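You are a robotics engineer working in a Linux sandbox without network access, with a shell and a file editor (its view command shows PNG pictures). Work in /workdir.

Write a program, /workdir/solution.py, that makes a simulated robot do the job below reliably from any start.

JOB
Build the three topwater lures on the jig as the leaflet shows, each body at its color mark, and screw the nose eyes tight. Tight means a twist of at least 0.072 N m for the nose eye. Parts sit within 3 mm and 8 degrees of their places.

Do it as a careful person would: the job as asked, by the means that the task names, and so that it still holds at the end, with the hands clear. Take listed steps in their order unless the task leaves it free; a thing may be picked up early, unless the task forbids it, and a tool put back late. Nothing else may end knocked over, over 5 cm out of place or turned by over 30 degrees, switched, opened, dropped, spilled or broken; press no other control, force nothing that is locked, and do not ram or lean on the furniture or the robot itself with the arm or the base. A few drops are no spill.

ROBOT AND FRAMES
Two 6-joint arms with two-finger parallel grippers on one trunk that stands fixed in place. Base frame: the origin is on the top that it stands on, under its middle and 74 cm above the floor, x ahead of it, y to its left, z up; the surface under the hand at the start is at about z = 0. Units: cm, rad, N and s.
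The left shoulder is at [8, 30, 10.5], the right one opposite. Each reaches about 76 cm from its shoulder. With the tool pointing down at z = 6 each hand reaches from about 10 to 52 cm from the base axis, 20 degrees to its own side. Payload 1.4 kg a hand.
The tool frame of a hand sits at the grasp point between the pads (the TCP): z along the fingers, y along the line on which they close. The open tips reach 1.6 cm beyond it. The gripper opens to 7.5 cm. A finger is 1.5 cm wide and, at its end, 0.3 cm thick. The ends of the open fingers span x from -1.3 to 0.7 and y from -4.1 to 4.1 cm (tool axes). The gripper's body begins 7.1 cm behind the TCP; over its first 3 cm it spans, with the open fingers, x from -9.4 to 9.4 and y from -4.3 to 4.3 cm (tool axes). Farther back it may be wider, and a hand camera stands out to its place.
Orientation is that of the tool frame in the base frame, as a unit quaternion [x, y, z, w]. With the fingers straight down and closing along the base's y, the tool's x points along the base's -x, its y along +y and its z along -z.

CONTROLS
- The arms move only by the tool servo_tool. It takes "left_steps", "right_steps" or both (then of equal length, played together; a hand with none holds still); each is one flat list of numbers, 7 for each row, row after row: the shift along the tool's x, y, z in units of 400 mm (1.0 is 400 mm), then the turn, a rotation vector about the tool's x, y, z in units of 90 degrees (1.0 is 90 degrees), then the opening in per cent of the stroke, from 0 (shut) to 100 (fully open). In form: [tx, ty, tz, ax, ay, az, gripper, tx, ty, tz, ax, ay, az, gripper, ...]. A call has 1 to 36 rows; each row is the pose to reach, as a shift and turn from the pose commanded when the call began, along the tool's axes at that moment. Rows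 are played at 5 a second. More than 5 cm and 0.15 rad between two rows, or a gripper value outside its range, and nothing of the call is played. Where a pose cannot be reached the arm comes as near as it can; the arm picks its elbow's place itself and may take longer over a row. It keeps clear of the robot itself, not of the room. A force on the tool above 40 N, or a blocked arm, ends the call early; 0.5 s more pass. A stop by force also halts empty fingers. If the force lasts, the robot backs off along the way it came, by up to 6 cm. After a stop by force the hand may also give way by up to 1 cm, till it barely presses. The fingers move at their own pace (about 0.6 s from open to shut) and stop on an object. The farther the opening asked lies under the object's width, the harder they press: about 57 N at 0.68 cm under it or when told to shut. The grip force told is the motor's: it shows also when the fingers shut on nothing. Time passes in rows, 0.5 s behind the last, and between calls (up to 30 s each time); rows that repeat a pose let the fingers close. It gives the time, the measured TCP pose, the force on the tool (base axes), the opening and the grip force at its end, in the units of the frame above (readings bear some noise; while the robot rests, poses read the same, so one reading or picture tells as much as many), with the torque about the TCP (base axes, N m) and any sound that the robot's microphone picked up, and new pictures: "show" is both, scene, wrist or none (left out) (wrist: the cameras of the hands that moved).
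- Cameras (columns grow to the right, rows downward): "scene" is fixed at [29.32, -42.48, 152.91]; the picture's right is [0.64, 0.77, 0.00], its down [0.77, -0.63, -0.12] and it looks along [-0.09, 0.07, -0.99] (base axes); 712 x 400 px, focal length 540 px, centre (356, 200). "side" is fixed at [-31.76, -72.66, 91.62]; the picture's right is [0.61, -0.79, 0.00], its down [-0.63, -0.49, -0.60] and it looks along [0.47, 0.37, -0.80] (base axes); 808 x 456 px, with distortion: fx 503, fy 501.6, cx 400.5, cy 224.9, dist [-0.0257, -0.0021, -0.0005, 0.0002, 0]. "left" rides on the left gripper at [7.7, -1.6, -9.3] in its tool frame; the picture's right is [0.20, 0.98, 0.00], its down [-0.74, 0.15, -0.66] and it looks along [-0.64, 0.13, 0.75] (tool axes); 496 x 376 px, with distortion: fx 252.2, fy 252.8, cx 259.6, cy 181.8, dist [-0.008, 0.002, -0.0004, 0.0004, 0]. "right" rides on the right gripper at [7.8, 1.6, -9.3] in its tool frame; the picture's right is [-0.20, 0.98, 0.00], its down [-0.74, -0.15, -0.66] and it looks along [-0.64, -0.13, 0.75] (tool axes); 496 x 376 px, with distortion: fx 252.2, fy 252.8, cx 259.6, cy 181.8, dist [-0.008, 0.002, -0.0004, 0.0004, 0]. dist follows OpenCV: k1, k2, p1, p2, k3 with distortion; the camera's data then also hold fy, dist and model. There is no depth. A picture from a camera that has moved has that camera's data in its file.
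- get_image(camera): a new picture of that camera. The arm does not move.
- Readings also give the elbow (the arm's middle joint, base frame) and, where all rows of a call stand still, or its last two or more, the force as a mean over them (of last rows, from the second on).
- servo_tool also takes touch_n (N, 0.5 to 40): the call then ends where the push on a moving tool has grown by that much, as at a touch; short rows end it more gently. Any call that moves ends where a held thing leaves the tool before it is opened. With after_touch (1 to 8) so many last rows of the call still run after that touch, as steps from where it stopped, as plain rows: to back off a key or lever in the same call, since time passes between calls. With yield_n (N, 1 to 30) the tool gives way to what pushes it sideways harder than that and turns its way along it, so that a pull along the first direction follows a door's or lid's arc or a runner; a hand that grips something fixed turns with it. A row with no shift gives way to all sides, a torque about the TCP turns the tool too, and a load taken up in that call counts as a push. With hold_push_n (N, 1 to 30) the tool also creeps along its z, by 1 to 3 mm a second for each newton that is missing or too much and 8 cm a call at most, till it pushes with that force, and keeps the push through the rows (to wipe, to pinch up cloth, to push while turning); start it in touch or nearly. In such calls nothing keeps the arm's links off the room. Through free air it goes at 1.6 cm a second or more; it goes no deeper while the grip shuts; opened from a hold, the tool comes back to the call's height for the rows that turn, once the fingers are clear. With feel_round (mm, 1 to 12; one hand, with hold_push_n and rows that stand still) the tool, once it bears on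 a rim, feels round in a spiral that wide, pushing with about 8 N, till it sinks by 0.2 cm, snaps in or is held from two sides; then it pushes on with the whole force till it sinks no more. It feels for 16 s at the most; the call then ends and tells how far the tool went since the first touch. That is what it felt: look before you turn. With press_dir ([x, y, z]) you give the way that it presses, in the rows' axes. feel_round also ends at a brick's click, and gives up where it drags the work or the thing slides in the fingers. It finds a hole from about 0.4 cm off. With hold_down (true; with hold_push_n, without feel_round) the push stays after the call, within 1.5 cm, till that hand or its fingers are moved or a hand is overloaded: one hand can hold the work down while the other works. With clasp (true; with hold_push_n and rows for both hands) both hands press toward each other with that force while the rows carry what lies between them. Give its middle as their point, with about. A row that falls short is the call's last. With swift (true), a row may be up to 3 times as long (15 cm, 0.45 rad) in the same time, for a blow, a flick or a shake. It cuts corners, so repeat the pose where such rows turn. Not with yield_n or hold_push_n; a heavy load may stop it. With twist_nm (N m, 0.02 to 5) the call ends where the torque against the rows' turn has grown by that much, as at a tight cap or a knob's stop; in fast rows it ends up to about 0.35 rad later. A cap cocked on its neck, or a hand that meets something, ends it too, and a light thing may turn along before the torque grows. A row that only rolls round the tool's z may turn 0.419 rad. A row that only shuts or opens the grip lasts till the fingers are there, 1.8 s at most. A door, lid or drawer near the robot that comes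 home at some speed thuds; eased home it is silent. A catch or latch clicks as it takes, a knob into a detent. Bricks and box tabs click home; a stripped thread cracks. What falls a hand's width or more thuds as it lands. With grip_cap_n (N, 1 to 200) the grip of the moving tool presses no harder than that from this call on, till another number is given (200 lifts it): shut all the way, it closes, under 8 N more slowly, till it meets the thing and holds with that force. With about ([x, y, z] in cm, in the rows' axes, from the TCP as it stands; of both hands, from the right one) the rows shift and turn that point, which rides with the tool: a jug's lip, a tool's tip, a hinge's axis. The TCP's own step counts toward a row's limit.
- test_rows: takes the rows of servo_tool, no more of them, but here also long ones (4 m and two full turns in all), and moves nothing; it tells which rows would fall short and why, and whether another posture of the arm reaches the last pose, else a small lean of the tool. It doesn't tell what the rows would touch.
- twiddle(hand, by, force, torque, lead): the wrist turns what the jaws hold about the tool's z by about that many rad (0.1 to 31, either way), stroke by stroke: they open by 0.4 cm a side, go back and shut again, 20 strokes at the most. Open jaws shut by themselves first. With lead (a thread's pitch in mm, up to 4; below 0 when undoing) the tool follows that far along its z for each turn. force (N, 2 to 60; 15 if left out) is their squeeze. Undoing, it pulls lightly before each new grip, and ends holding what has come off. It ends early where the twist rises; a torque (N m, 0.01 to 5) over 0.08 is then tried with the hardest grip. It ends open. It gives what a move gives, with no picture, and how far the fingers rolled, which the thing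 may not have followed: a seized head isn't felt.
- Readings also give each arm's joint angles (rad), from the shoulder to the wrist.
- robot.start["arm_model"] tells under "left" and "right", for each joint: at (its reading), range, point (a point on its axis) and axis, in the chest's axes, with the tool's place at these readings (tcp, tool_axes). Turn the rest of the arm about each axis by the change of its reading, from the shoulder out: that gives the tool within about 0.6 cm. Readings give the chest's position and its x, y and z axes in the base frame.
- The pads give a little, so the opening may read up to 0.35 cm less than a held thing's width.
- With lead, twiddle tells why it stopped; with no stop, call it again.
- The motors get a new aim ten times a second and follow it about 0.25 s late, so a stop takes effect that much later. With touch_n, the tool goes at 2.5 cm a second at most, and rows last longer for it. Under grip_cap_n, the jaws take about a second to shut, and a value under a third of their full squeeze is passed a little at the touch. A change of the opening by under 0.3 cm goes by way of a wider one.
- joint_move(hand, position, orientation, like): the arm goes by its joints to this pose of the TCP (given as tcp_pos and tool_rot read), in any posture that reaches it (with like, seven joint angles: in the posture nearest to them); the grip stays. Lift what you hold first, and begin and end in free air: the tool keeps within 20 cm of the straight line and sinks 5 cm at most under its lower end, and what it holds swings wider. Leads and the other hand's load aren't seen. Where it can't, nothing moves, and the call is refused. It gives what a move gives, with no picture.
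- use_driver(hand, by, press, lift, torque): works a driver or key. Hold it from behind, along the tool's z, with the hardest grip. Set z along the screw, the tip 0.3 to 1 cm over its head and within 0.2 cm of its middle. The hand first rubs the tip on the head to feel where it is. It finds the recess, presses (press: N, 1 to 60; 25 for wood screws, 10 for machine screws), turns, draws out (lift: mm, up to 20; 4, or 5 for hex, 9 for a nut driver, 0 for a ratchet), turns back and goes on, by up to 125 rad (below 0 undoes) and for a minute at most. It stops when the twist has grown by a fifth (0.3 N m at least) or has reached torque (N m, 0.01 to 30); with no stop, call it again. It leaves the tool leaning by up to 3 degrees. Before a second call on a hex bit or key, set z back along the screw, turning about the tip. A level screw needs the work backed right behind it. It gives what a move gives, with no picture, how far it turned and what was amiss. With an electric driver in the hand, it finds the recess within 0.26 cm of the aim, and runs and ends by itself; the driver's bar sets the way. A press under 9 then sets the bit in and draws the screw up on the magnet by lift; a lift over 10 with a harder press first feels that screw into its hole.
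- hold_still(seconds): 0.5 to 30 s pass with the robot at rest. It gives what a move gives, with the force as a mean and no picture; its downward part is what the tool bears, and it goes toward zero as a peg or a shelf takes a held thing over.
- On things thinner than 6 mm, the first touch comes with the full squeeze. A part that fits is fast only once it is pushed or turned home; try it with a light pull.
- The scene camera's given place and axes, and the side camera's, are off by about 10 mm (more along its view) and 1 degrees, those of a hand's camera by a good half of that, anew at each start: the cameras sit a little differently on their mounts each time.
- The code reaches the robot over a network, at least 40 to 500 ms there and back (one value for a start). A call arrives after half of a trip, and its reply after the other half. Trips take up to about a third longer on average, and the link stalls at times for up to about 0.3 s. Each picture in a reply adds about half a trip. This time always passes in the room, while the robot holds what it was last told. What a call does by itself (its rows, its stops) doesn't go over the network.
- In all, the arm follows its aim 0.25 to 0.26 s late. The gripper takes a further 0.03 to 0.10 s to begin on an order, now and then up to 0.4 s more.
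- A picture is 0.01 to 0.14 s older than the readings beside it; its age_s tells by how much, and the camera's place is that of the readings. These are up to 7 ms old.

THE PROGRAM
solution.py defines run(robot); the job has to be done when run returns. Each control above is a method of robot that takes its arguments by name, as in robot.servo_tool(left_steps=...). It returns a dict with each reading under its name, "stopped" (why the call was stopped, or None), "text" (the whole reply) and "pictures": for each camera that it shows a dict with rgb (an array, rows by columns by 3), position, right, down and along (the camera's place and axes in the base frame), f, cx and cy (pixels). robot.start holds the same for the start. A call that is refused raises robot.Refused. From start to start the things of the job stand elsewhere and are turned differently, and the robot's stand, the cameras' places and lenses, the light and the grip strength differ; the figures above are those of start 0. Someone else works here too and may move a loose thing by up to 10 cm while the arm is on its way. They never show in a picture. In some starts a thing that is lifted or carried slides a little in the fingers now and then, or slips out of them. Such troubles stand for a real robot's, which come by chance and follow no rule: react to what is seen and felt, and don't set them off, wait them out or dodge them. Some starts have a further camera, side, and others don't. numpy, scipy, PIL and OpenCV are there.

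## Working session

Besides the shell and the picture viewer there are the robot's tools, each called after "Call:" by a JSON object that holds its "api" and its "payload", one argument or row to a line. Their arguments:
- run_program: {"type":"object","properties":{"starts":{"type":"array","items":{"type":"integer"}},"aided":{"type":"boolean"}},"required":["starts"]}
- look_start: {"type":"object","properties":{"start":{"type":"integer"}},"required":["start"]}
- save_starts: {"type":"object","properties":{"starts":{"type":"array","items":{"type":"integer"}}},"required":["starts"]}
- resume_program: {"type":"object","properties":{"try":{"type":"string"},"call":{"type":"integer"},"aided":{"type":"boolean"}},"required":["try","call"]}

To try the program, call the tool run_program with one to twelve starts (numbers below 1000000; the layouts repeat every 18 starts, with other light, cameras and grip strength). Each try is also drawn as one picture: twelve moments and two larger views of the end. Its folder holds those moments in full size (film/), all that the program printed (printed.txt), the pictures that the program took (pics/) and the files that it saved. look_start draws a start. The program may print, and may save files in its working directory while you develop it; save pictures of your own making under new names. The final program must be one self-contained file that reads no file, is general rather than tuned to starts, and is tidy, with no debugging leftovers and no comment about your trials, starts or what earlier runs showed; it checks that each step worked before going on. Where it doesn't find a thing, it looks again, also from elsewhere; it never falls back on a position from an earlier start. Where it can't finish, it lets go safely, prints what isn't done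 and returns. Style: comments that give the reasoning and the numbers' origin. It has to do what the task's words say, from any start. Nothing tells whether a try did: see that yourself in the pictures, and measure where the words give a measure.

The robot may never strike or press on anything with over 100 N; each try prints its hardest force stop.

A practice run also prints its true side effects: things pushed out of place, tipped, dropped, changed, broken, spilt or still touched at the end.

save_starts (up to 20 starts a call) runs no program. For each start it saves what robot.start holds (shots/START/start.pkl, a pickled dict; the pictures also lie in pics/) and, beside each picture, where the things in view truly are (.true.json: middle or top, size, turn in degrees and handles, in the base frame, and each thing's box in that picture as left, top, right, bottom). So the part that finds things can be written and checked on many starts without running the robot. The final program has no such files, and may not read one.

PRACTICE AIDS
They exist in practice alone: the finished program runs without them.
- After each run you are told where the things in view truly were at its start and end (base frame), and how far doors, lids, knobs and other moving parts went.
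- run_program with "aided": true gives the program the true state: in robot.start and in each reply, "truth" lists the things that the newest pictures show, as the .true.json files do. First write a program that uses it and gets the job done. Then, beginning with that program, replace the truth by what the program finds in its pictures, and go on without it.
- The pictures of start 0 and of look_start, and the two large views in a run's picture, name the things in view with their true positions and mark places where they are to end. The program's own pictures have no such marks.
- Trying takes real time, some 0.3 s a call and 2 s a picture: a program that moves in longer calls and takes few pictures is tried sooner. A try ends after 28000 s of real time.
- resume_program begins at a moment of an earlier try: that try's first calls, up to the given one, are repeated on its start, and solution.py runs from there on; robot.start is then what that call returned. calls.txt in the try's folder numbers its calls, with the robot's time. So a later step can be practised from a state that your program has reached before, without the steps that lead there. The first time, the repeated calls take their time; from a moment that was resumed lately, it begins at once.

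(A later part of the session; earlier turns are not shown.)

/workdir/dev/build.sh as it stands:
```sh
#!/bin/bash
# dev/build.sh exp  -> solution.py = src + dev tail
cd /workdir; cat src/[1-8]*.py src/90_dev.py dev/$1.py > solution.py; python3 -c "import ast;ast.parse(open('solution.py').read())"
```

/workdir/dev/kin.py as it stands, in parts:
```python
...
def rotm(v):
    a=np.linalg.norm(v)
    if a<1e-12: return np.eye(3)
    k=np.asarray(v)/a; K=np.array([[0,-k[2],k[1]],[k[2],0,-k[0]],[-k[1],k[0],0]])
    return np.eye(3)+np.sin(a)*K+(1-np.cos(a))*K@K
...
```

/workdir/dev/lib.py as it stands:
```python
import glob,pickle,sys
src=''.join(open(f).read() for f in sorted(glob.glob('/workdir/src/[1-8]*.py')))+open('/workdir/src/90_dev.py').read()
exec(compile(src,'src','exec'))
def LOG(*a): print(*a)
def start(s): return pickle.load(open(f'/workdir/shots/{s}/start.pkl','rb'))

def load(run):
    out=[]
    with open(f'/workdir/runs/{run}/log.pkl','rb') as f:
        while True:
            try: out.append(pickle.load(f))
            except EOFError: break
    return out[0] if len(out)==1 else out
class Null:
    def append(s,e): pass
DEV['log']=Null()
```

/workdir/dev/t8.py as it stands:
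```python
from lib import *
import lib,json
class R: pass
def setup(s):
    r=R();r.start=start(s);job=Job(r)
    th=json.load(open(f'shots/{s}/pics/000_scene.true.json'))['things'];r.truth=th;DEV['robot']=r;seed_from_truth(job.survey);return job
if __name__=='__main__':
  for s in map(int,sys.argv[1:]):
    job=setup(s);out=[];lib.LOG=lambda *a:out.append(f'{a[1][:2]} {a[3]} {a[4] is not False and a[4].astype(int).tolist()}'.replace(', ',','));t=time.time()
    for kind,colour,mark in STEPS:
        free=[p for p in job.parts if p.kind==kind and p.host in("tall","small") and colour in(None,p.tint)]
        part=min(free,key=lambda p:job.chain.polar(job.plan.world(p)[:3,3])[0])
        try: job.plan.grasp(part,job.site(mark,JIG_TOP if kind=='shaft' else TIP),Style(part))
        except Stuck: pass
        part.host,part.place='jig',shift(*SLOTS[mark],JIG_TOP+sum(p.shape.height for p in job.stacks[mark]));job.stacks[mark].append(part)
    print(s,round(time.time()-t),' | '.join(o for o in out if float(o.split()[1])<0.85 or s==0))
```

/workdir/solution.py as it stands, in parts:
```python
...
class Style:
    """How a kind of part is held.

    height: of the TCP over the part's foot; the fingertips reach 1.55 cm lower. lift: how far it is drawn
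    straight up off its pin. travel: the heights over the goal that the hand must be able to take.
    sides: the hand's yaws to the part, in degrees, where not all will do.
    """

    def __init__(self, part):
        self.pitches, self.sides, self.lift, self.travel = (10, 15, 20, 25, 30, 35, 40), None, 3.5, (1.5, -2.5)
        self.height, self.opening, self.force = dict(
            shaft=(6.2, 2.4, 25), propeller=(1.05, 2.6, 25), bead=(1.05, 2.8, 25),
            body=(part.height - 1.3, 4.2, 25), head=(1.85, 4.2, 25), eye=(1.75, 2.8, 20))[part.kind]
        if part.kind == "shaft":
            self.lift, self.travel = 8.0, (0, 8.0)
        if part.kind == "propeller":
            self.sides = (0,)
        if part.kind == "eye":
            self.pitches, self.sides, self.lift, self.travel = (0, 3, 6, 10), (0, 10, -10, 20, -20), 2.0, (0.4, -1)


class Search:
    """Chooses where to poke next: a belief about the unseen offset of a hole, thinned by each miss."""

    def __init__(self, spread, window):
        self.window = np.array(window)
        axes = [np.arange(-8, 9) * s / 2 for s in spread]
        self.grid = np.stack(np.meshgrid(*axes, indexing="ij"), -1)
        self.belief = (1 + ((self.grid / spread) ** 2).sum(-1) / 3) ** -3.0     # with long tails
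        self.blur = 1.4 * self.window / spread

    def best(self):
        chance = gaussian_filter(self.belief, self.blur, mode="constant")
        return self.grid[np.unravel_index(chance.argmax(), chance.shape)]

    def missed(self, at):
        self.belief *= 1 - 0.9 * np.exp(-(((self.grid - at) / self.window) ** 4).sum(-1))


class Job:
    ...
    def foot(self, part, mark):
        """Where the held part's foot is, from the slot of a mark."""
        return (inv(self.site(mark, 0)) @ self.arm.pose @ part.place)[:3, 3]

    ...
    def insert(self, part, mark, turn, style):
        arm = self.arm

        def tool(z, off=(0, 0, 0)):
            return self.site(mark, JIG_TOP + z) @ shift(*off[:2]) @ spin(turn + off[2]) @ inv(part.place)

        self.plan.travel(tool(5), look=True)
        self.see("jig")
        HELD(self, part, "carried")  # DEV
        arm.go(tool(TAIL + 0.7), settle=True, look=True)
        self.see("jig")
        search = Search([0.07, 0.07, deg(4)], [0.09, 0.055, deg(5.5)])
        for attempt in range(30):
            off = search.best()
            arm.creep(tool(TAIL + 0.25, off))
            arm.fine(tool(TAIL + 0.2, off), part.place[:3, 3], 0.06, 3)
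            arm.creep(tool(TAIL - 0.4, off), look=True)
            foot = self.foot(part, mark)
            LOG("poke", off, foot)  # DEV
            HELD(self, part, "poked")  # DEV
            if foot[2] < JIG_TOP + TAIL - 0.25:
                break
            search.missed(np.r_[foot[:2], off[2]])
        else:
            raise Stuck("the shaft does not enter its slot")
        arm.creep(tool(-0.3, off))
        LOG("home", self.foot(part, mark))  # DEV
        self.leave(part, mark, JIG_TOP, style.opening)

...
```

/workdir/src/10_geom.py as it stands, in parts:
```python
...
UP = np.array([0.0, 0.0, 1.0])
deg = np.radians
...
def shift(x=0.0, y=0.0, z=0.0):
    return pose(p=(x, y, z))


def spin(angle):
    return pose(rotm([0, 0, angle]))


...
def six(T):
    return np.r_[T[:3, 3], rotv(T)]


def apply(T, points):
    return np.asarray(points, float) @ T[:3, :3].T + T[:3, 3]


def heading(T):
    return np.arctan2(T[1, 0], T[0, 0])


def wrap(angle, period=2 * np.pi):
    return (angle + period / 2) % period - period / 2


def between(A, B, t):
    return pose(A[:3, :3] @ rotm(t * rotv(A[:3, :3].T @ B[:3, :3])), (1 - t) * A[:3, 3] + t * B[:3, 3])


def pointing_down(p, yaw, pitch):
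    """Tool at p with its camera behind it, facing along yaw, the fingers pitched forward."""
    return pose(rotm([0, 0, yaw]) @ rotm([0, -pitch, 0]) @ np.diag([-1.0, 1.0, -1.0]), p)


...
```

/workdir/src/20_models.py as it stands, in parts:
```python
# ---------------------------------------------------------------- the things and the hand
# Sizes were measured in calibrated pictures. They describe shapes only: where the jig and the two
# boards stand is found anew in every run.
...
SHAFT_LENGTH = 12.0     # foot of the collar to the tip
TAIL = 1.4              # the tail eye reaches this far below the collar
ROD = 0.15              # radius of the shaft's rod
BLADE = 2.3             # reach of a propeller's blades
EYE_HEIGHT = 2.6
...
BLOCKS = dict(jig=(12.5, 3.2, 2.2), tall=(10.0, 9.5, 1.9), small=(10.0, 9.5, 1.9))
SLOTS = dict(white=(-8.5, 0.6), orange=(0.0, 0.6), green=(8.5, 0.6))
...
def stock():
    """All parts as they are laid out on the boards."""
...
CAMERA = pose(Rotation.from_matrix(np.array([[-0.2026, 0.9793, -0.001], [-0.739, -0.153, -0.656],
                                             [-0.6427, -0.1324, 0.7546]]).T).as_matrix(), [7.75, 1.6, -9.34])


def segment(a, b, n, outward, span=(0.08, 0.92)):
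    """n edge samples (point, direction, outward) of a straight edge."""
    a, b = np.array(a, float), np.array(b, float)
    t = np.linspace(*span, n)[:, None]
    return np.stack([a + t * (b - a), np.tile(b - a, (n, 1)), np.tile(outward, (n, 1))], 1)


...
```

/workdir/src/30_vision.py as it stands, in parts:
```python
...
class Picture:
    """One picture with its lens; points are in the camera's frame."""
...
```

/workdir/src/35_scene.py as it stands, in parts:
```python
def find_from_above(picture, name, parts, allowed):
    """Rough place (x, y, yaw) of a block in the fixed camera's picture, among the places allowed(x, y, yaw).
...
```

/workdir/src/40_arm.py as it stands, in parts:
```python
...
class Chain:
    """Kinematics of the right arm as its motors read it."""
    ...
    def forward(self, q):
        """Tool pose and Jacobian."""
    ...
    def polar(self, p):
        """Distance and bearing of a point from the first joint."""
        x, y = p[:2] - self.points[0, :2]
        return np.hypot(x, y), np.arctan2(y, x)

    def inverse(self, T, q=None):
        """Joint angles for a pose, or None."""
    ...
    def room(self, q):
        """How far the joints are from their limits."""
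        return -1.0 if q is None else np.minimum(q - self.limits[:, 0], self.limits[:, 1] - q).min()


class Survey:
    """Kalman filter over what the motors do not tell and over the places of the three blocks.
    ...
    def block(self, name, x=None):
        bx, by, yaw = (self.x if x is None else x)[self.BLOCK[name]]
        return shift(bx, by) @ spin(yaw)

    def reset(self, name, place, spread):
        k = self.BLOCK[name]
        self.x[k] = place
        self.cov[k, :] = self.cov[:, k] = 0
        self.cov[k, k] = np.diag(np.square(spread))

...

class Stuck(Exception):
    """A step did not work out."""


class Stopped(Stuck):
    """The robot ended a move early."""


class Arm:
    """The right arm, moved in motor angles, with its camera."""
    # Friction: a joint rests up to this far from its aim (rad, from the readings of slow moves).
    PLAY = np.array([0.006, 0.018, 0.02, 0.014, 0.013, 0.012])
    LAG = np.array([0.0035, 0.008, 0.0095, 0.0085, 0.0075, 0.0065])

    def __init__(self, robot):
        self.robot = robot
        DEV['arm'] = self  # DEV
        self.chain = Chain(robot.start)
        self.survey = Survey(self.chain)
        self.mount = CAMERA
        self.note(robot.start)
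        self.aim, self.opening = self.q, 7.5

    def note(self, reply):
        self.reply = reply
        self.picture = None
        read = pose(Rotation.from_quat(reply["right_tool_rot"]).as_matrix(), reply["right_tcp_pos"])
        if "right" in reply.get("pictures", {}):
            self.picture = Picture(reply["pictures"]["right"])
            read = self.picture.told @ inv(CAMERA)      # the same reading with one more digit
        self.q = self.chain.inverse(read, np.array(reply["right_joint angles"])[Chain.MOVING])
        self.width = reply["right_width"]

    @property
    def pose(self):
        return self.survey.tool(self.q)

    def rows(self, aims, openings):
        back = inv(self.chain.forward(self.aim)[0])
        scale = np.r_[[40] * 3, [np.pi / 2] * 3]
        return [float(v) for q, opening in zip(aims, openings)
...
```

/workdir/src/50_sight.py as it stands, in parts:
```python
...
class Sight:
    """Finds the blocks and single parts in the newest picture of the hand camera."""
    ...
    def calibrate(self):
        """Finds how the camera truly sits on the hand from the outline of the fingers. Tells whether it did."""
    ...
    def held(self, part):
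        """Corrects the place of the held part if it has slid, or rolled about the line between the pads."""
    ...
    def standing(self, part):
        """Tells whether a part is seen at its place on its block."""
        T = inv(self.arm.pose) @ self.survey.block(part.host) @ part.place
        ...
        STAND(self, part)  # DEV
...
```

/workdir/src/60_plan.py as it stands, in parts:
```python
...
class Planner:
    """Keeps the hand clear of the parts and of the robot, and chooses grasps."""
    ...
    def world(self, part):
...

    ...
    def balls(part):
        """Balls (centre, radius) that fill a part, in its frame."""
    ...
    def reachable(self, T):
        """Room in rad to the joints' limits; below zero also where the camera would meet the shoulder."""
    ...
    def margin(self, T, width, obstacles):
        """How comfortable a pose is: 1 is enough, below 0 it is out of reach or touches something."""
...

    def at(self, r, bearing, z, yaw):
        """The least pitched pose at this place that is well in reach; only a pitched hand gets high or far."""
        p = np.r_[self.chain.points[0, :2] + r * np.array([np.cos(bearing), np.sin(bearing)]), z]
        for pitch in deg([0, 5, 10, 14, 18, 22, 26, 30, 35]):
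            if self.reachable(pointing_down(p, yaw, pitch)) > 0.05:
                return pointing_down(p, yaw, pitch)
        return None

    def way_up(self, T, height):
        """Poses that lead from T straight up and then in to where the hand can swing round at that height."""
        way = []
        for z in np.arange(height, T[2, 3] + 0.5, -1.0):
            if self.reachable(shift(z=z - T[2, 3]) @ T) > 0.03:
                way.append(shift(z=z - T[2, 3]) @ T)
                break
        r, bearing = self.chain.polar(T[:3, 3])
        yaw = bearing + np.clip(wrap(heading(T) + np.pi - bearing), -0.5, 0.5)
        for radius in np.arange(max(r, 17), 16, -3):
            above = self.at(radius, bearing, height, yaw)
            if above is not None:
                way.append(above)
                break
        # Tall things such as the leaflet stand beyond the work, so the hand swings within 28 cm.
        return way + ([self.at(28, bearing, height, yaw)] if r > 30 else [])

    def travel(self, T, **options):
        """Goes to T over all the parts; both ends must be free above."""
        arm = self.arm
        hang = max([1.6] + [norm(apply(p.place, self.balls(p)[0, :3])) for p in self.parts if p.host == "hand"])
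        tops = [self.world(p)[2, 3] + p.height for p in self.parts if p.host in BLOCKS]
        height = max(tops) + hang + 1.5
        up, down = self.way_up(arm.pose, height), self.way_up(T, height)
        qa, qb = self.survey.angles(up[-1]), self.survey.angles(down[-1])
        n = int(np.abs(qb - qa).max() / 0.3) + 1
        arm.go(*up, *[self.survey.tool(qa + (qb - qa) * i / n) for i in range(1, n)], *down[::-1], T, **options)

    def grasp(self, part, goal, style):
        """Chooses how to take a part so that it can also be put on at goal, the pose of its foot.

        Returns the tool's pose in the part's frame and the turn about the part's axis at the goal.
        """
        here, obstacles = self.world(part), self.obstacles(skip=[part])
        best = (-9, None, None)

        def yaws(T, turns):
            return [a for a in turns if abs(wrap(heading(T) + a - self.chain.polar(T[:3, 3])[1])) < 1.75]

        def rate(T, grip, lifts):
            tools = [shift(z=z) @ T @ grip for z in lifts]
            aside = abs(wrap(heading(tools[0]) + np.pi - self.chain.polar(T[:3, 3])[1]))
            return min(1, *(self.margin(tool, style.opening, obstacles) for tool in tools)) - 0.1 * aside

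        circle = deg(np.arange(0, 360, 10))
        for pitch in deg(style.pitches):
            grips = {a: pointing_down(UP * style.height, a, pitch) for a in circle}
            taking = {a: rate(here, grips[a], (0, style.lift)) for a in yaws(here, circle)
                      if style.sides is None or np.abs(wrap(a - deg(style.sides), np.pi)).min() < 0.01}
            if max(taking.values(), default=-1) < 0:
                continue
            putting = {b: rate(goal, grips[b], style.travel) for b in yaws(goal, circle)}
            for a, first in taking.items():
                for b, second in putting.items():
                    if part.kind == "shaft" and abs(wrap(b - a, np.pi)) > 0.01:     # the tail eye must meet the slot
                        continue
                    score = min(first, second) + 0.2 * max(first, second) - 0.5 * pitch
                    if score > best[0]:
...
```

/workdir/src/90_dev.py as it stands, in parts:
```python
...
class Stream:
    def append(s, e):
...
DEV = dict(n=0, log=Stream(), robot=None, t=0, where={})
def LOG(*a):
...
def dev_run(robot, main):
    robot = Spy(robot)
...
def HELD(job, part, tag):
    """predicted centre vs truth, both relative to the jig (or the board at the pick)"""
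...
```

```bash
cd /workdir; python3 - <<'E'
p='/workdir/src/40_arm.py';s=open(p).read()
i=s.index('class Stuck(')
s=s[:i]+'''class Stuck(Exception):
    """A step did not work out."""


class Moved(Stuck):
    """A block is not where it was; the argument is its name."""


class Arm:
    """The right arm with its camera. It is moved in motor angles, so that each joint's friction can be allowed for."""
    # From the readings of slow moves (rad): a joint can rest up to PLAY from its aim, and trails it by LAG.
    PLAY = np.array([0.006, 0.018, 0.02, 0.014, 0.013, 0.012])
    LAG = np.array([0.0035, 0.008, 0.0095, 0.0085, 0.0075, 0.0065])

    def __init__(self, robot):
        self.robot = robot
        self.chain = Chain(robot.start)
        self.survey = Survey(self.chain)
        self.mount = CAMERA
        self.note(robot.start)
        # Rows count from the robot's own aim. It is known exactly only after a move by the joints.
        self.aim, self.aim_known, self.opening = self.q, False, 7.5

    def note(self, reply):
        read = pose(Rotation.from_quat(reply["right_tool_rot"]).as_matrix(), reply["right_tcp_pos"])
        if "right" in reply.get("pictures", {}):
            self.picture = Picture(reply["pictures"]["right"])
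            read = self.picture.told @ inv(CAMERA)      # the same reading with one more digit
        self.q = self.chain.inverse(read, np.array(reply["right_joint angles"])[Chain.MOVING])
        self.width = reply["right_width"]
        self.twist = np.dot(reply["right_moment"], UP)

    @property
    def pose(self):
        return self.survey.tool(self.q)

    def call(self, control, **arguments):
        try:
            reply = control(**arguments)
        except self.robot.Refused as refusal:
            raise Stuck(f"a move was refused: {refusal}")
        self.note(reply)
        if reply["stopped"] or "out of reach" in reply["text"]:
            self.aim, self.aim_known = self.q, False
            raise Stuck(reply["stopped"] or "the arm fell short")

    def play(self, aims, opening=None, look=False, **options):
        """Plays a list of aims, five a second."""
        self.opening = self.opening if opening is None else opening
        scale = np.r_[[40] * 3, [np.pi / 2] * 3]
        for k in range(0, len(aims), 36):
            back = inv(self.chain.forward(self.aim)[0])
            rows = [np.r_[six(back @ self.chain.forward(q)[0]) / scale, min(self.opening / 0.075, 100)]
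                    for q in aims[k:k + 36]]
            self.call(self.robot.servo_tool, right_steps=np.ravel(rows).tolist(),
                      show="wrist" if look and k + 36 >= len(aims) else "none", **options)
            self.aim = aims[k + len(rows) - 1]

    def angles(self, T, near):
        q = self.survey.angles(T, near)
        if self.chain.room(q) < 0:
            raise Stuck("a pose is out of reach")
        return q

    def go(self, *poses, settle=False, **options):
        """Goes along straight lines, by up to 3 cm and 0.12 rad a row."""
        path = [self.aim]
        for T in poses:
            A, B = (self.chain.forward(q)[0] for q in (path[-1], self.angles(T, path[-1])))
            way = six(inv(A) @ B)
            n = int(max(norm(way[:3]) / 3, norm(way[3:]) / 0.12)) + 1
            for i in range(1, n + 1):
                path.append(self.chain.inverse(between(A, B, i / n), path[-1]))
                if self.chain.room(path[-1]) < 0:
                    raise Stuck("a way is out of reach")
        end = path[-1]
        if settle:      # a dying wobble leaves each joint in the middle of its play
            path += [end + f * self.PLAY for f in (1, -1, 0.7, -0.7, 0.4, -0.4)]
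        self.play(path[1:] + [end], **options)

    def jump(self, T):
        """Goes by the joints; for free air only."""
        q = self.angles(T, self.q)
        told = self.chain.forward(q)[0]
        self.call(self.robot.joint_move, hand="right", position=told[:3, 3].tolist(),
                  orientation=Rotation.from_matrix(told[:3, :3]).as_quat().tolist())
        self.aim, self.aim_known = q, True

    def creep(self, T, step=0.4, **options):
        """A short move in which each joint's aim leads it by its lag. Pressing on something gives about 10 N a cm."""
        miss, lead = self.angles(T, self.q) - self.q, self.aim - self.q
        pulling = lead * np.sign(miss) > 0.6 * self.LAG
        lead = np.where(pulling, np.clip(lead, -2 * self.LAG, 2 * self.LAG), np.sign(miss) * self.LAG)
        lead = np.where(np.abs(miss) < 0.0012, 0.7 * np.clip(self.aim - self.q, -self.LAG, self.LAG), lead)
        way = six(inv(self.pose) @ T)
        n = int(max(norm(way[:3]) / step, norm(way[3:]) / 0.05)) + 1
        self.play([self.q + lead + miss * i / n for i in range(1, n + 1)], **options)

    def fine(self, T, point, tolerance, tries=3):
        """Creeps till a point of the tool frame is within tolerance of where T has it."""
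        for _ in range(tries):
            if norm(apply(T, point) - apply(self.pose, point)) > tolerance:
                self.creep(T)

    def trace(self, poses, **options):
        """Follows a list of close poses, one a row, each joint's aim leading it by its lag."""
        q, lead, aims = self.q, np.clip(self.aim - self.q, -self.LAG, self.LAG), []
        for T in poses:
            new = self.angles(T, q)
            lead = np.where(np.abs(new - q) > (0.0008 if aims else 0.003), np.sign(new - q) * self.LAG, lead)
            q = new
            aims.append(q + lead)
        self.play(aims, **options)

    def grip(self, opening, **options):
        self.play([self.aim] * 2, opening, **options)
'''
open(p,'w').write(s)

p='/workdir/src/60_plan.py';s=open(p).read()
a=s.index('    def at(self');b=s.index('    def grasp(')
s=s[:a]+'''    def at(self, r, bearing, z, yaw):
        """The least pitched pose at this place, or else nearer, that is well in reach.

        The wrist's limit lets an upright hand get only some 16 cm high; a pitched one gets higher and farther.
        """
        for radius in np.arange(r, 13, -3):
            p = np.r_[self.chain.points[0, :2] + radius * np.array([np.cos(bearing), np.sin(bearing)]), z]
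            for pitch in deg([0, 5, 10, 14, 18, 22, 26, 30, 35]):
                if self.reachable(pointing_down(p, yaw, pitch)) > 0.05:
                    return pointing_down(p, yaw, pitch)
        raise Stuck("a place is out of reach")

    def cruise(self):
        """Height at which the fingertips and the held part pass 1.5 cm over all the parts."""
        hang = max([FINGERTIP] + [norm(apply(p.place, self.balls(p)[0, :3])) for p in self.parts if p.host == "hand"])
        return max(self.world(p)[2, 3] + p.height for p in self.parts if p.host in BLOCKS) + hang + 1.5

    def lifted(self, T, height):
        """T moved straight up toward a height, as far as it stays in reach."""
        for z in np.arange(height - T[2, 3], 0.5, -1.0):
            if self.reachable(shift(z=z) @ T) > 0.03:
                return shift(z=z) @ T
        return T

    def way_up(self, T):
        """Poses that lead from T straight up and then in to where the hand can swing round."""
        height = self.cruise()
        r, bearing = self.chain.polar(T[:3, 3])
        yaw = bearing + np.clip(wrap(heading(T) + np.pi - bearing), -0.5, 0.5)
        way = [self.lifted(T, height), self.at(max(r, 17), bearing, height, yaw)]
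        # Tall things such as the leaflet stand beyond the work, so the hand swings within 28 cm.
        return way + ([self.at(28, bearing, height, yaw)] if r > 30 else [])

    def travel(self, T, **options):
        """Goes to T over all the parts; both ends must be free above."""
        arm = self.arm
        up, down = self.way_up(arm.pose), self.way_up(T)
        if not arm.aim_known:
            arm.go(*up)
            arm.jump(up[-1])
            up = up[-1:]
        qa, qb = self.survey.angles(up[-1]), self.survey.angles(down[-1])
        n = int(np.abs(qb - qa).max() / 0.3) + 1
        arm.go(*up, *[self.survey.tool(qa + (qb - qa) * i / n) for i in range(1, n)], *down[::-1], T, **options)

'''+s[b:]
s=s.replace('''            grips = {a: pointing_down(UP * style.height, a, pitch) for a in circle}
            taking = {a: rate(here, grips[a], (0, style.lift)) for a in yaws(here, circle)
                      if style.sides is None or np.abs(wrap(a - deg(style.sides), np.pi)).min() < 0.01}
''','''            grips = {a: pointing_down(UP * style.height, a, pitch) for a in np.r_[circle, sides]}
            taking = {a: rate(here, grips[a], (0, style.lift)) for a in yaws(here, sides)}
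''')
s=s.replace('''        circle = deg(np.arange(0, 360, 10))
''','''        circle = deg(np.arange(0, 360, 10))
        sides = deg(np.r_[style.sides, np.add(style.sides, 180)])
''')
open(p,'w').write(s)
p='/workdir/src/20_models.py';s=open(p).read()
s=s.replace('''def segment(''','''FINGERTIP = 1.6         # beyond the TCP


def segment(''',1).replace('''[7.75, 1.6, -9.34])


FINGERTIP''','''[7.75, 1.6, -9.34])
FINGERTIP''')
open(p,'w').write(s)
E
cat > src/70_job.py <<'E'


# ---------------------------------------------------------------- the job

JIG_TOP = BLOCKS["jig"][2]
TIP = JIG_TOP + SHAFT_LENGTH

# The leaflet's steps 2 to 8: kind of part, its colour if it matters, and the mark that it goes to.
MARKS = ("green", "orange", "white")
STEPS = ([("shaft", None, m) for m in MARKS] + [("propeller", None, m) for m in MARKS] +
         [("bead", None, m) for m in MARKS] + [("body", m, m) for m in MARKS] + [("propeller", None, "orange")] +
         [("head", c, m) for c, m in zip(("yellow", "black", "red"), MARKS)] + [("eye", None, m) for m in MARKS])

EYE_SEAT = 0.4          # a nose eye slides this far over the tip before its thread begins
THREAD = deg(1440)      # from there it takes four turns
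TIGHT = 0.11            # N m over the wrist's friction: the 0.072 asked for, and room for the reading's noise


class Style:
    """How a kind of part is held.

    height: of the TCP over the part's foot. width: what the fingers read when they hold it. sides: the
    hand's yaws to the part, in degrees. lift: how far it is drawn straight up off its pin. travel: the
    heights over the goal that the hand must be able to take.
    """

    def __init__(self, part):
        self.height, self.width, self.opening = dict(
            shaft=(6.2, 0.2, 2.4), propeller=(1.05, 1.0, 2.6), bead=(1.05, 1.25, 2.8),
            body=(part.height - 1.3, 2.35, 4.2), head=(1.85, 2.4, 4.2), eye=(1.45, 1.15, 2.8))[part.kind]
        self.pitches, self.sides = (10, 15, 20, 25, 30, 35, 40), np.arange(0, 180, 10)
        self.lift, self.travel = 3.5, (1.5, -2.5)
        if part.kind == "shaft":
            self.lift, self.travel = 8.0, (0, 8.0)
        if part.kind == "propeller":    # by the hub, with the blades along the pads
            self.sides = (0,)
        if part.kind == "head":         # it has eight faces, and the pads would roll it off a corner
            self.sides = (22.5, 67.5, 112.5, 157.5)
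        if part.kind == "eye":          # nearly upright for screwing, with the ring along the pads
            self.pitches, self.sides, self.lift, self.travel = (0, 3, 6, 10), (0, 10, 20, 160, 170), 2.0, (0.4, -1)

    def holds(self, width):
        return abs(width - self.width) < min(0.35, 0.7 * self.width)


class Search:
    """Chooses where to poke next: a belief about the unseen offset of a hole, thinned by each miss.

    spread: how far the offset may be off. window: how near a poke must come to get in.
    """

    def __init__(self, spread, window):
        self.window = np.array(window)
        axes = [np.arange(-8, 9) * s / 2 for s in spread]
        self.grid = np.stack(np.meshgrid(*axes, indexing="ij"), -1)
        self.belief = (1 + ((self.grid / spread) ** 2).sum(-1) / 3) ** -3.0     # with long tails
        self.blur = 1.4 * self.window / spread

    def best(self):
        chance = gaussian_filter(self.belief, self.blur, mode="constant")
        return self.grid[np.unravel_index(chance.argmax(), chance.shape)]

    def missed(self, at):
        self.belief *= 1 - 0.9 * np.exp(-(((self.grid - at) / self.window) ** 4).sum(-1))


class Job:
    def __init__(self, robot):
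        self.robot = robot
        self.parts = stock()
        self.arm = Arm(robot)
        self.survey, self.chain = self.arm.survey, self.arm.chain
        self.sight, self.plan = Sight(self.arm, self.parts), Planner(self.arm, self.parts)
        self.stacks = {mark: [] for mark in SLOTS}      # what is on the jig, from below
        self.above = {}         # where the fixed camera shows each block
        self.bias = None        # by how much that is off, once the hand camera has told
        self.turn = 0.0         # of the held part about its axis, at which it is to be put on
        self.screwed = 0.0      # how far the present nose eye has been turned

    # ---- finding the blocks

    def guess(self, name, picture):
        """Places a block roughly by the fixed camera, whose told pose puts the table some cm off."""
        others = [place for other, place in self.above.items() if other != name]
        last = self.above.get(name) if self.used(name) else None

        def allowed(x, y, yaw):
            free = np.all([np.isfinite(x)] + [np.hypot(x - p[0], y - p[1]) > 12 for p in others], 0)
            if last is None:
                return free
            # A board with few parts left looks alike from all sides; it is only ever pushed a little way.
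            return free & (np.hypot(x - last[0], y - last[1]) < 15) & (abs(wrap(yaw - last[2])) < 0.8)

        self.above[name] = find_from_above(picture, name, self.parts, allowed)
        self.expect(name)

    def used(self, name):
        return any(part.board == name != part.host for part in self.parts)

    def expect(self, name):
        if self.bias is None:
            self.survey.reset(name, self.above[name], [1.7, 1.7, 0.04])
        else:
            self.survey.reset(name, self.above[name] + self.bias, [1.0, 1.0, 0.04])

    def view(self, name, aside=0.0):
        """Looks at a whole block with the hand camera, from 7 cm short of it. Tells whether it is there."""
        self.expect(name)
        r, bearing = self.chain.polar(self.survey.block(name)[:3, 3])
        self.plan.travel(self.plan.at(np.clip(r - 7, 16, 45), bearing, self.plan.cruise(), bearing + aside), look=True)
        if not self.sight.block(name):
            return False
        if self.bias is None:
            self.bias = (self.survey.x[Survey.BLOCK[name]] - self.above[name]) * [1, 1, 0]
        return True

    def locate(self, name):
        """Finds a block anew: the arm swings out of the fixed camera's way, to one side and then to another."""
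        bearing = self.chain.polar(self.survey.block(name)[:3, 3])[1]
        for park, aside in zip(sorted((-1.3, 0.0, 0.9), key=lambda b: -abs(b - bearing)), (0.0, 0.4, -0.4)):
            self.plan.travel(self.plan.at(20, park, self.plan.cruise(), park))
            self.guess(name, Picture(self.robot.get_image(camera="scene")["pictures"]["scene"]))
            if self.view(name, aside):
                return
        raise Stuck(f"the {NAMES[name]} is not found")

    def survey_table(self):
        arm, picture = self.arm, Picture(self.robot.start["pictures"]["scene"])
        for name in ("tall", "small", "jig"):       # the easiest to tell first
            self.guess(name, picture)
        r, bearing = self.chain.polar(arm.pose[:3, 3])
        calibrated = self.sight.calibrate()
        arm.jump(self.plan.at(r - 3, bearing, 17, bearing))
        for swing in (-0.4, 0.4, -0.8):             # other backgrounds for the fingers, if need be
            if not calibrated:
                self.plan.travel(self.plan.at(24, bearing + swing, 17, bearing + swing), look=True)
                calibrated = self.sight.calibrate()
        if not calibrated:
            raise Stuck("the hand camera does not make out the fingers")
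        for name in ("jig", "small", "tall"):
            if not self.view(name):
                self.locate(name)

    def see(self, name):
        """Fits a block in the newest picture; the boards are loose and may have slid a little."""
        if not (self.sight.block(name, 0.02) or self.sight.block(name, 0.5)):
            raise Moved(name)

    def inspect(self, part):
        """Looks at the place of a part from up to three sides. Tells whether it stands there."""
        r, bearing = self.chain.polar(self.plan.world(part)[:3, 3])
        for aside in (0.0, 0.5, -0.5):
            self.plan.travel(self.plan.at(max(r, 16), bearing, self.plan.cruise(), bearing + aside), look=True)
            self.see(part.host)
            if self.sight.standing(part):
                return True
        return False

    # ---- taking a part

    def take(self, part, mark, style):
        arm, board = self.arm, part.board
        grip, self.turn = self.plan.grasp(part, self.site(mark, JIG_TOP if part.kind == "shaft" else TIP), style)

        def tool(z):
            return shift(z=z) @ self.plan.world(part) @ grip

        # The open fingers pass down beside a shaft; other parts are looked at from just above.
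        hover = 1.0 if part.kind == "shaft" else min(part.height - style.height + 2.3, style.lift)
        high = self.plan.lifted(tool(hover), tool(hover + (8 if part.kind == "shaft" else 4))[2, 3])
        self.plan.travel(high, opening=style.opening, look=True)
        self.see(board)
        arm.go(tool(hover), settle=True, look=True)
        self.see(board)
        self.sight.standing(part)  # DEV
        arm.creep(tool(0.3), step=0.8)
        arm.creep(tool(0))
        arm.fine(tool(0), (0, 0, 0), 0.1)
        arm.grip(0, grip_cap_n=25, look=True)       # firm, yet a wrong move makes the part slide instead of bend
        if not style.holds(arm.width):
            raise Stuck(f"the fingers shut to {arm.width} cm, not on the {part.kind}")
        self.sight.block(board, 0.12)               # an off-centre grip drags the board along
        part.place, part.host = inv(arm.pose) @ self.plan.world(part), "hand"
        part.place[:3, 3] -= part.place[1, 3] * np.eye(3)[1]        # the pads centre it
        HELD(self, part, "gripped")  # DEV
        arm.creep(shift(z=2.0) @ arm.pose, step=0.6)

    def check_held(self, part, style):
        if not style.holds(self.arm.width):
            raise Stuck(f"the {part.kind} has left the fingers")
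        self.sight.held(part)

    # ---- putting it on

    def site(self, mark, z):
        return self.survey.block("jig") @ shift(*SLOTS[mark], z)

    def seat(self, mark):
        """Height at which the next part comes to rest on a mark's stack."""
        return JIG_TOP + sum(part.shape.height for part in self.stacks[mark])

    def tool(self, part, mark, z, offset=(0, 0), more=0.0):
        """Tool pose that has the held part upright with its foot at height z over a mark's slot."""
        return self.site(mark, z) @ shift(*offset) @ spin(self.turn + more) @ inv(part.place)

    def foot(self, part, mark):
        """Where the held part's foot is, from the slot of a mark."""
        return (inv(self.site(mark, 0)) @ self.arm.pose @ part.place)[:3, 3]

    def leave(self, part, mark, z, turn, style):
        part.host, part.place = "jig", shift(*SLOTS[mark], z) @ spin(turn)
        self.arm.grip(style.opening, look=True)

    def insert(self, part, mark, style):
        """Stands a shaft in its slot, which takes the tail eye only within about 0.6 mm and 6 degrees."""
        arm = self.arm

        def tool(z, off=(0, 0, 0)):
            return self.tool(part, mark, JIG_TOP + z, off[:2], off[2])

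        self.plan.travel(tool(5), look=True)
        self.see("jig")
        self.check_held(part, style)
        HELD(self, part, "carried")  # DEV
        arm.go(tool(TAIL + 0.7), settle=True, look=True)
        self.see("jig")
        # Sliding or twisting it on the jig would roll the thin rod in the fingers, so it is only poked straight down.
        search = Search([0.07, 0.07, deg(4)], [0.09, 0.055, deg(5.5)])
        for attempt in range(24):
            off = search.best()
            if attempt % 4 == 0:
                self.check_held(part, style)
            arm.creep(tool(TAIL + 0.25, off))
            arm.fine(tool(TAIL + 0.2, off), part.place[:3, 3], 0.06)
            arm.creep(tool(TAIL - 0.4, off), look=attempt % 4 == 3)
            foot = self.foot(part, mark)
            LOG("poke", off, foot)  # DEV
            if foot[2] < JIG_TOP + TAIL - 0.25:
                arm.creep(tool(-0.3, off), look=True)
                self.check_held(part, style)
                LOG("home", self.foot(part, mark))  # DEV
                HELD(self, part, "low")  # DEV
                if self.foot(part, mark)[2] < JIG_TOP + 0.5:
                    return self.leave(part, mark, JIG_TOP, self.turn, style)
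            search.missed(np.r_[foot[:2], off[2]])
        raise Stuck("the shaft does not enter its slot")

    def find_tip(self, part, mark, depth):
        """Lets the held part down over the shaft's tip till its foot is depth below it. Returns the offset used.

        The bores are countersunk and the shaft tilts toward them, so about 1.5 mm off still gets in.
        """
        arm, search = self.arm, Search([0.11, 0.11], [0.11, 0.11])
        for _ in range(10):
            off = search.best()
            arm.creep(self.tool(part, mark, TIP + 0.55, off))
            arm.creep(self.tool(part, mark, TIP + 0.3, off))
            arm.fine(self.tool(part, mark, TIP + 0.3, off), part.place[:3, 3], 0.07, 4)
            for z in TIP - np.arange(0.05, depth + 0.8, 0.3):
                arm.creep(self.tool(part, mark, z, off))
                foot = self.foot(part, mark)
                LOG("  down", round(z, 2), off, foot)  # DEV
                if foot[2] < TIP - depth:
                    return off
                if foot[2] > z + 0.5:       # it bears on the tip with some 5 N
                    break
            search.missed(foot[:2])
        raise Stuck(f"the {part.kind} does not go onto the shaft")

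    def thread(self, part, mark, style):
        """Puts a part on a shaft."""
        arm = self.arm
        self.plan.travel(self.tool(part, mark, TIP + style.travel[0]), settle=part.kind != "eye", look=True)
        self.see("jig")
        self.check_held(part, style)
        HELD(self, part, "carried")  # DEV
        if part.kind == "eye":
            return self.start_thread(part, mark, style)
        off = self.find_tip(part, mark, 0.6)

        def tool(z, more):
            return self.tool(part, mark, z, (0, 0), more)

        # Blades and painted eyes are turned as the leaflet's top view shows them, once the shaft guides the part.
        obstacles = self.plan.obstacles(skip=self.stacks[mark])
        more, low = 0.0, TIP - 2.0
        if part.kind in ("propeller", "head"):
            for option in sorted(wrap(AHEAD - self.turn, np.pi) + np.array([-np.pi, 0, np.pi]), key=abs):
                if all(self.plan.margin(tool(low - 1, option * f), style.opening, obstacles) > 0.3 for f in (0.5, 1)):
                    more = option
                    break
        # It is led down till the fingertips near the stack or the tip the gripper's body, and slides the rest.
        lowest = max(self.seat(mark) + max(0.1, FINGERTIP + 0.25 - style.height), TIP - 6.0 - style.height)
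        for z in np.linspace(low, lowest, 12):
            if self.plan.margin(tool(z, more), style.opening, obstacles) < 0.6:
                break
            low = z
        LOG("turn", np.degrees([self.turn, more]), low, self.seat(mark))  # DEV
        middle = max(low, TIP - 3.0)
        arm.creep(tool(middle, 0), step=0.7)
        if more:
            arm.trace([tool(middle, a) for a in np.linspace(0, more, int(abs(more) / 0.1) + 2)])
        arm.creep(tool(low, more), step=1.0)
        arm.fine(tool(low, more), part.place[:3, 3], 0.12, 2)       # a tilted shaft would flick it on springing back
        if self.foot(part, mark)[2] > low + 0.6:
            raise Stuck(f"the {part.kind} binds on the shaft")
        self.leave(part, mark, self.seat(mark), self.turn + more, style)

    # ---- screwing

    def tilt(self, mark, lean):
        """Motion that tilts a lure about its foot toward the robot; its slot allows some 5 degrees."""
        foot = self.site(mark, JIG_TOP)[:3, 3]
        bearing = self.chain.polar(foot)[1]
        return pose(rotm(lean * np.array([np.sin(bearing), -np.cos(bearing), 0])), foot) @ shift(*-foot)

    def wrench(self, mark, style):
        """The hand's pose on a nose eye by its yaw, with the lean that it needs to reach there, and its middle yaw."""
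        top = self.site(mark, TIP - EYE_SEAT + style.height)[:3, 3]
        middle = self.chain.polar(top)[1]
        for lean in deg(np.arange(0, 5.1, 0.5)):
            if min(self.plan.reachable(self.tilt(mark, lean) @ pointing_down(top, middle + a, 0))
                   for a in (-1.6, 0, 1.6)) > 0.017:
                break
        return lambda yaw: self.tilt(mark, lean) @ pointing_down(top, yaw, 0), lean, middle

    def start_thread(self, part, mark, style):
        """Sets a nose eye on the tip and turns it clockwise under some 3 N, so that the thread takes."""
        arm = self.arm
        off = self.find_tip(part, mark, EYE_SEAT - 0.12)
        _, lean, middle = self.wrench(mark, style)
        sweep = np.pi / 2 + wrap(heading(arm.pose) + np.pi - middle)
        arm.trace([self.tilt(mark, f * lean) @ self.tool(part, mark, TIP - EYE_SEAT - 0.3, off, -f * sweep)
                   for f in np.linspace(0, 1, int(sweep / 0.12) + 2)])
        LOG("started", np.degrees([sweep, lean]), self.foot(part, mark), arm.twist)  # DEV
        self.screwed = sweep
        self.leave(part, mark, TIP - EYE_SEAT, self.turn - sweep, style)

    def tighten(self, part, mark, style):
        """Turns a nose eye in half turns, so that each new grip finds its ring along the pads, till it is tight."""
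        arm = self.arm
        hand, _, middle = self.wrench(mark, style)

        def roll(a, b, still=0):
            arm.trace([hand(yaw) for yaw in np.linspace(a, b, int(abs(b - a) / 0.25) + 2)[1:]] + [hand(b)] * still, swift=True)

        if norm(arm.pose[:3, 3] - hand(middle)[:3, 3]) > 1.5:
            self.plan.travel(hand(middle), opening=3.6)
        yaw = middle + wrap(heading(arm.pose) + np.pi - middle)
        free, high = [], 0
        while high < 2:
            if self.screwed > THREAD + deg(400):
                raise Stuck("the nose eye turns without getting tight")
            arm.grip(3.6)
            start = middle + deg(110) - (middle + deg(110) - heading(self.plan.world(part))) % np.pi
            roll(yaw, start, 1)
            arm.grip(0, grip_cap_n=200)
            if not style.holds(arm.width):
                raise Stuck("the nose eye is not between the fingers")
            yaw, end = start, max(start - np.pi, middle - deg(110))
            while yaw > end + 0.01 and high < 2:
                # The twist is read at rest. Near the thread's end that is done every 6 degrees, since the
                # eye slips in the pads at about 0.2 N m and its ring would wedge in them 45 degrees later.
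                step = min(yaw - end, deg(6) if high else max(deg(6), THREAD - deg(35) - self.screwed))
                roll(yaw, yaw - step, 2)
                yaw, self.screwed, part.place = yaw - step, self.screwed + step, part.place @ spin(-step)
                high = high + 1 if arm.twist > np.median(free + [0.07]) + TIGHT else 0
                LOG("stroke", round(np.degrees(self.screwed)), arm.width, arm.twist, (arm.aim - arm.q)[5].round(3), (inv(self.site(mark, 0)) @ arm.pose)[:3, 3])  # DEV
                if step > deg(45):
                    free.append(arm.twist)
        # The lure has been twisted to the end of its slot's play; 8 degrees unwind the wrist and set it straight.
        roll(yaw, yaw + deg(8))
        LOG("back", arm.twist)  # DEV
        arm.grip(3.6, look=True)
        if self.screwed < THREAD - deg(200):
            raise Stuck("the nose eye jams before the end of its thread")

    # ---- the steps

    def recover(self, part, mark, style, trouble):
        """Finds out how things stand after a mishap, so that the step can be tried again."""
        LOG("RECOVER", repr(trouble))  # DEV
        if part.host == "hand" and not style.holds(self.arm.width):
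            part.host = None
        if part.host != "hand":
            self.arm.grip(style.opening)
        if isinstance(trouble, Moved):
            self.locate(trouble.args[0])
        if part.host is None:       # it may have slid back onto its pin, or down the shaft
            for host, place in ((part.board, part.home), ("jig", shift(*SLOTS[mark], self.seat(mark)))):
                part.host, part.place = host, place
                if self.inspect(part):
                    return
            part.host = None

    def step(self, kind, colour, mark):
        free = [p for p in self.parts if p.kind == kind and p.host == p.board and colour in (None, p.tint)]
        part = min(free, key=lambda p: self.chain.polar(self.plan.world(p)[:3, 3])[0])
        style, trouble, self.screwed = Style(part), None, 0.0
        for _ in range(5):
            try:
                if trouble:
                    self.recover(part, mark, style, trouble)
                if part.host is None:
                    break
                if part.host == part.board:
                    self.take(part, mark, style)
                if part.host == "hand":
                    (self.insert if kind == "shaft" else self.thread)(part, mark, style)
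                if kind == "eye":
                    self.tighten(part, mark, style)
                else:
                    self.sight.block("jig")
                    self.sight.standing(part)
                self.stacks[mark].append(part)
                return
            except Stuck as mishap:
                trouble = mishap
        raise trouble

    def let_go(self):
        """Sets a part that is still held back on its pin, and takes the hand out of the way."""
        for part in self.parts:
            if part.host == "hand":
                def tool(z):
                    return shift(z=z) @ self.survey.block(part.board) @ part.home @ inv(part.place)

                self.plan.travel(tool(Style(part).lift), settle=True, look=True)
                self.sight.block(part.board, 0.1)
                self.arm.creep(tool(0.1))
                part.host, part.place = part.board, part.home
        self.arm.grip(4.2)
        self.plan.travel(self.plan.at(26, 0.3, 22, 0.3))


def run(robot):
    job, todo = Job(robot), list(STEPS)
    try:
        job.survey_table()
        while todo:
            LOG("STEP", todo[0], DEV["t"])  # DEV
            job.step(*todo[0])
            del todo[0]
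    except Stuck as trouble:
        LOG("GAVE UP", trouble)  # DEV
        print(f"Stopped: {trouble}. Not done: " + ", ".join(f"{kind} at {mark}" for kind, _, mark in todo))
    try:
        job.let_go()
    except Stuck as trouble:
        job.arm.opening = 4.2
        LOG("NO RETREAT", trouble)  # DEV
        print(f"The hand could not be taken clear: {trouble}")
E
sed -i 's/^EYE_SEAT = 0.4 /AHEAD = deg(2)          # tightening turns a lure clockwise by about this much\nEYE_SEAT = 0.4 /' src/70_job.py
sed -i 's/^SLOTS = /NAMES = dict(jig="jig", tall="board of shafts, bodies and heads", small="board of small parts")\nSLOTS = /' src/20_models.py
cat > dev/full.py <<'E'

real_run = run
def main(robot):
    try: real_run(robot); LOG('END')
    finally: robot.get_image(camera='right'); robot.get_image(camera='scene')
def run(robot): dev_run(robot, main)
E
dev/build.sh full; (dev/py dev/t8.py 0 1 2 3 4 5 6 7 8 > /tmp/o1 2>&1 & dev/py dev/t8.py 9 10 11 12 13 14 15 16 17 > /tmp/o2 2>&1; wait); cat /tmp/o1 /tmp/o2
```

```text
0 32 sh 1.02 [10,81,-80] | sh 1.02 [10,1,20] | sh 1.05 [10,21,40] | pr 1.07 [10,-95,-40] | pr 1.05 [10,-95,-20] | pr 1.07 [10,-95,10] | be 1.11 [10,-75,-40] | be 1.1 [10,-75,-20] | be 1.11 [10,-85,10] | bo 1.11 [10,61,-40] | bo 1.11 [10,51,-20] | bo 1.06 [15,51,10] | pr 0.82 [10,-95,-20] | he 1.04 [10,48,-40] | he 1.07 [10,48,-20] | he 1.04 [10,48,10] | ey 0.63 [0,-75,-40] | ey 0.62 [0,-75,-20] | ey 0.62 [0,-75,10]
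1 30 pr 0.66 [15,-71,-20] | ey 0.63 [0,-51,-40] | ey 0.63 [0,-51,-20] | ey 0.62 [0,-51,10]
2 22 pr 0.82 [10,-95,-20] | ey 0.63 [0,-75,-40] | ey 0.62 [0,-75,-20] | ey 0.62 [0,-75,10]
3 33 pr 0.47 [20,-99,-20] | ey 0.62 [0,-79,-40] | ey 0.62 [0,-79,-20] | ey 0.61 [0,-79,10]
4 40 pr 0.46 [20,-118,-20] | ey 0.61 [0,-98,-40] | ey 0.61 [0,-98,-20] | ey 0.61 [0,-98,10]
5 33 pr 0.81 [10,-121,-20] | ey 0.62 [0,-101,-40] | ey 0.62 [0,-101,-20] | ey 0.61 [0,-101,10]
6 37 pr 0.62 [15,-108,-20] | ey 0.62 [0,-88,-40] | ey 0.61 [0,-88,-20] | ey 0.61 [0,-88,10]
7 33 pr 0.82 [10,-79,-20] | ey 0.62 [0,-69,-40] | ey 0.62 [0,-59,-20] | ey 0.62 [0,-59,10]
8 30 pr 0.48 [20,-72,-10] | ey 0.63 [0,-62,-30] | ey 0.63 [0,-52,-10] | ey 0.63 [0,-52,10]
9 30 pr 0.81 [10,-110,-20] | ey 0.61 [0,-110,-40] | ey 0.62 [0,-90,-20] | ey 0.61 [0,-90,10]
10 28 pr 0.47 [20,-100,-20] | ey 0.62 [0,-80,-40] | ey 0.62 [0,-80,-20] | ey 0.61 [0,-80,10]
11 25 pr 0.47 [20,-97,-20] | ey 0.62 [0,-77,-40] | ey 0.62 [0,-77,-20] | ey 0.62 [0,-77,10]
12 32 pr 0.66 [15,-70,-20] | ey 0.63 [0,-50,-40] | ey 0.63 [0,-50,-20] | ey 0.62 [0,-50,10]
13 31 pr 0.82 [10,-84,-10] | ey 0.63 [0,-64,-30] | ey 0.62 [0,-64,-10] | ey 0.63 [0,-64,10]
14 34 pr 0.25 [25,-107,-20] | ey 0.62 [0,-87,-40] | ey 0.61 [0,-87,-20] | ey 0.6 [0,-107,10]
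15 31 pr 0.82 [10,-59,-20] | ey 0.63 [0,-59,-40] | ey 0.63 [0,-59,-20] | ey 0.63 [0,-69,10]
16 70 sh 0.79 [40,-6,-5] | pr 0.18 [25,135,-5] | he -9 False | ey 0.6 [0,115,5] | ey 0.61 [0,115,-5] | ey 0.58 [3,115,-15]
17 29 pr 0.82 [10,-56,-20] | ey 0.63 [0,-46,-40] | ey 0.63 [0,-66,-20] | ey 0.63 [0,-76,10]
```

```bash
cd /workdir; cat > /tmp/h.py <<'E'
from t8 import *
job=setup(16);P=job.plan
for p in job.parts:
    if p.kind!='head': p.host='gone'
for tint in('yellow','black','red'):
    part=[p for p in job.parts if p.tint==tint and p.kind=='head'][0];here=P.world(part);obs=P.obstacles(skip=[part]);print(tint,here[:3,3],job.chain.polar(here[:3,3]),np.degrees(heading(here)))
    for pitch in(0,5,10,20,30,40):
        o=[]
        for a in np.arange(0,360,7.5):
            if abs(wrap(heading(here)+deg(a)-job.chain.polar(here[:3,3])[1]))>1.9: continue
            m=min(P.margin(shift(z=z)@here@pointing_down(UP*1.85,deg(a),deg(pitch)),4.2,obs) for z in(0,3.5))
            if m>0:o.append(f'{a}:{m:.1f}')
        print('  ',pitch,' '.join(o))
    part.host='gone'
E
dev/py /tmp/h.py
```

```text
yellow [ 54.976 -49.985   1.9  ] (np.float64(52.88317399171455), np.float64(-0.3873262703239336)) 134.0
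   0 
   5 
   10 
   20 195.0:3.3 202.5:3.4 210.0:3.5
   30 150.0:2.8 157.5:2.6 165.0:2.4 172.5:2.4 180.0:2.3 187.5:2.4 195.0:2.4 202.5:2.6 210.0:2.8 217.5:3.0 225.0:2.5 232.5:2.1 240.0:2.0 247.5:2.6 255.0:3.0 262.5:2.8
   40 135.0:1.6 142.5:2.4 150.0:2.1 157.5:1.8 165.0:1.7 172.5:1.5 180.0:1.5 187.5:1.5 195.0:1.7 202.5:1.8 210.0:2.1 217.5:2.4 225.0:2.0 232.5:1.6 240.0:1.9 247.5:2.4 255.0:2.8 262.5:3.2 270.0:3.4
black [ 59.491 -54.66    1.9  ] (np.float64(58.88853669120118), np.float64(-0.4318973740620042)) 134.0
   0 
   5 
   10 
   20 
   30 
   40 210.0:0.9 217.5:2.3 225.0:3.6 232.5:4.7 240.0:5.6
red [ 50.46  -45.309   1.9  ] (np.float64(47.00957805857186), np.float64(-0.3314818547268652)) 134.0
   0 105.0:1.5 112.5:0.9 120.0:0.2 300.0:0.7 307.5:1.4 315.0:2.0
   5 105.0:0.6 112.5:0.5 120.0:0.4 127.5:0.2 285.0:0.1 292.5:0.3 300.0:0.5 307.5:0.6 315.0:0.7
   10 112.5:0.0 120.0:0.5 127.5:0.9 135.0:1.3 142.5:1.7 150.0:2.1 157.5:2.5 165.0:2.8 172.5:3.0 180.0:3.2 187.5:3.4 195.0:3.5 202.5:3.6 210.0:3.6 217.5:3.5 225.0:3.4 232.5:3.3 240.0:3.1 247.5:2.8 255.0:2.5 262.5:2.2 270.0:1.8 277.5:1.4 285.0:1.0 292.5:0.6 300.0:0.2
   20 120.0:0.4 127.5:2.1 135.0:3.6 142.5:5.0 150.0:6.2 157.5:7.4 165.0:8.4 172.5:9.3 180.0:9.9 187.5:10.5 195.0:10.8 202.5:11.0 210.0:11.0 217.5:10.9 225.0:10.6 232.5:10.1 240.0:9.4 247.5:8.6 255.0:7.6 262.5:6.5 270.0:5.3 277.5:3.9 285.0:2.4 292.5:0.9
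   30 127.5:2.8 135.0:5.3 142.5:7.6 150.0:9.7 157.5:11.6 165.0:13.2 172.5:14.5 180.0:15.6 187.5:16.4 195.0:17.0 202.5:17.3 210.0:17.3 217.5:17.1 225.0:16.6 232.5:15.8 240.0:14.8 247.5:13.5 255.0:12.0 262.5:10.2 270.0:8.1 277.5:5.9 285.0:3.4 292.5:0.7
   40 127.5:3.1 135.0:6.7 142.5:10.1 150.0:13.0 157.5:15.7 165.0:17.9 172.5:19.7 180.0:21.2 187.5:22.2 195.0:22.9 202.5:23.3 210.0:23.3 217.5:23.0 225.0:22.4 232.5:21.4 240.0:20.0 247.5:18.3 255.0:16.2 262.5:13.6 270.0:10.8 277.5:7.5 285.0:4.0 292.5:0.1
```

```bash
cd /workdir; sed -i 's/(10, 15, 20, 25, 30, 35, 40), np.arange/(10, 15, 20, 25, 30, 35, 40, 45, 50), np.arange/; s/middle + deg(110)/middle + deg(105)/g; s/middle - deg(110)/middle - deg(105)/' src/70_job.py; sed -i 's/<0.85 or s==0/<0.85 or s==16/' dev/t8.py; dev/py dev/t8.py 16
```

```text
16 52 sh 1.02 [15,-16,-15] | sh 0.93 [25,-6,-5] | sh 0.79 [40,-6,-5] | pr 1.0 [10,135,5] | pr 0.86 [30,135,-5] | pr 0.99 [10,135,-15] | be 1.1 [10,45,5] | be 1.11 [10,65,-5] | be 1.11 [10,75,-15] | bo 0.85 [35,-6,5] | bo 1.11 [10,-26,-5] | bo 1.02 [20,-26,-15] | pr 0.18 [25,135,-5] | he 0.96 [20,-23,5] | he 0.73 [45,22,-5] | he 1.05 [10,-23,-15] | ey 0.6 [0,115,5] | ey 0.61 [0,115,-5] | ey 0.58 [3,115,-15]
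```

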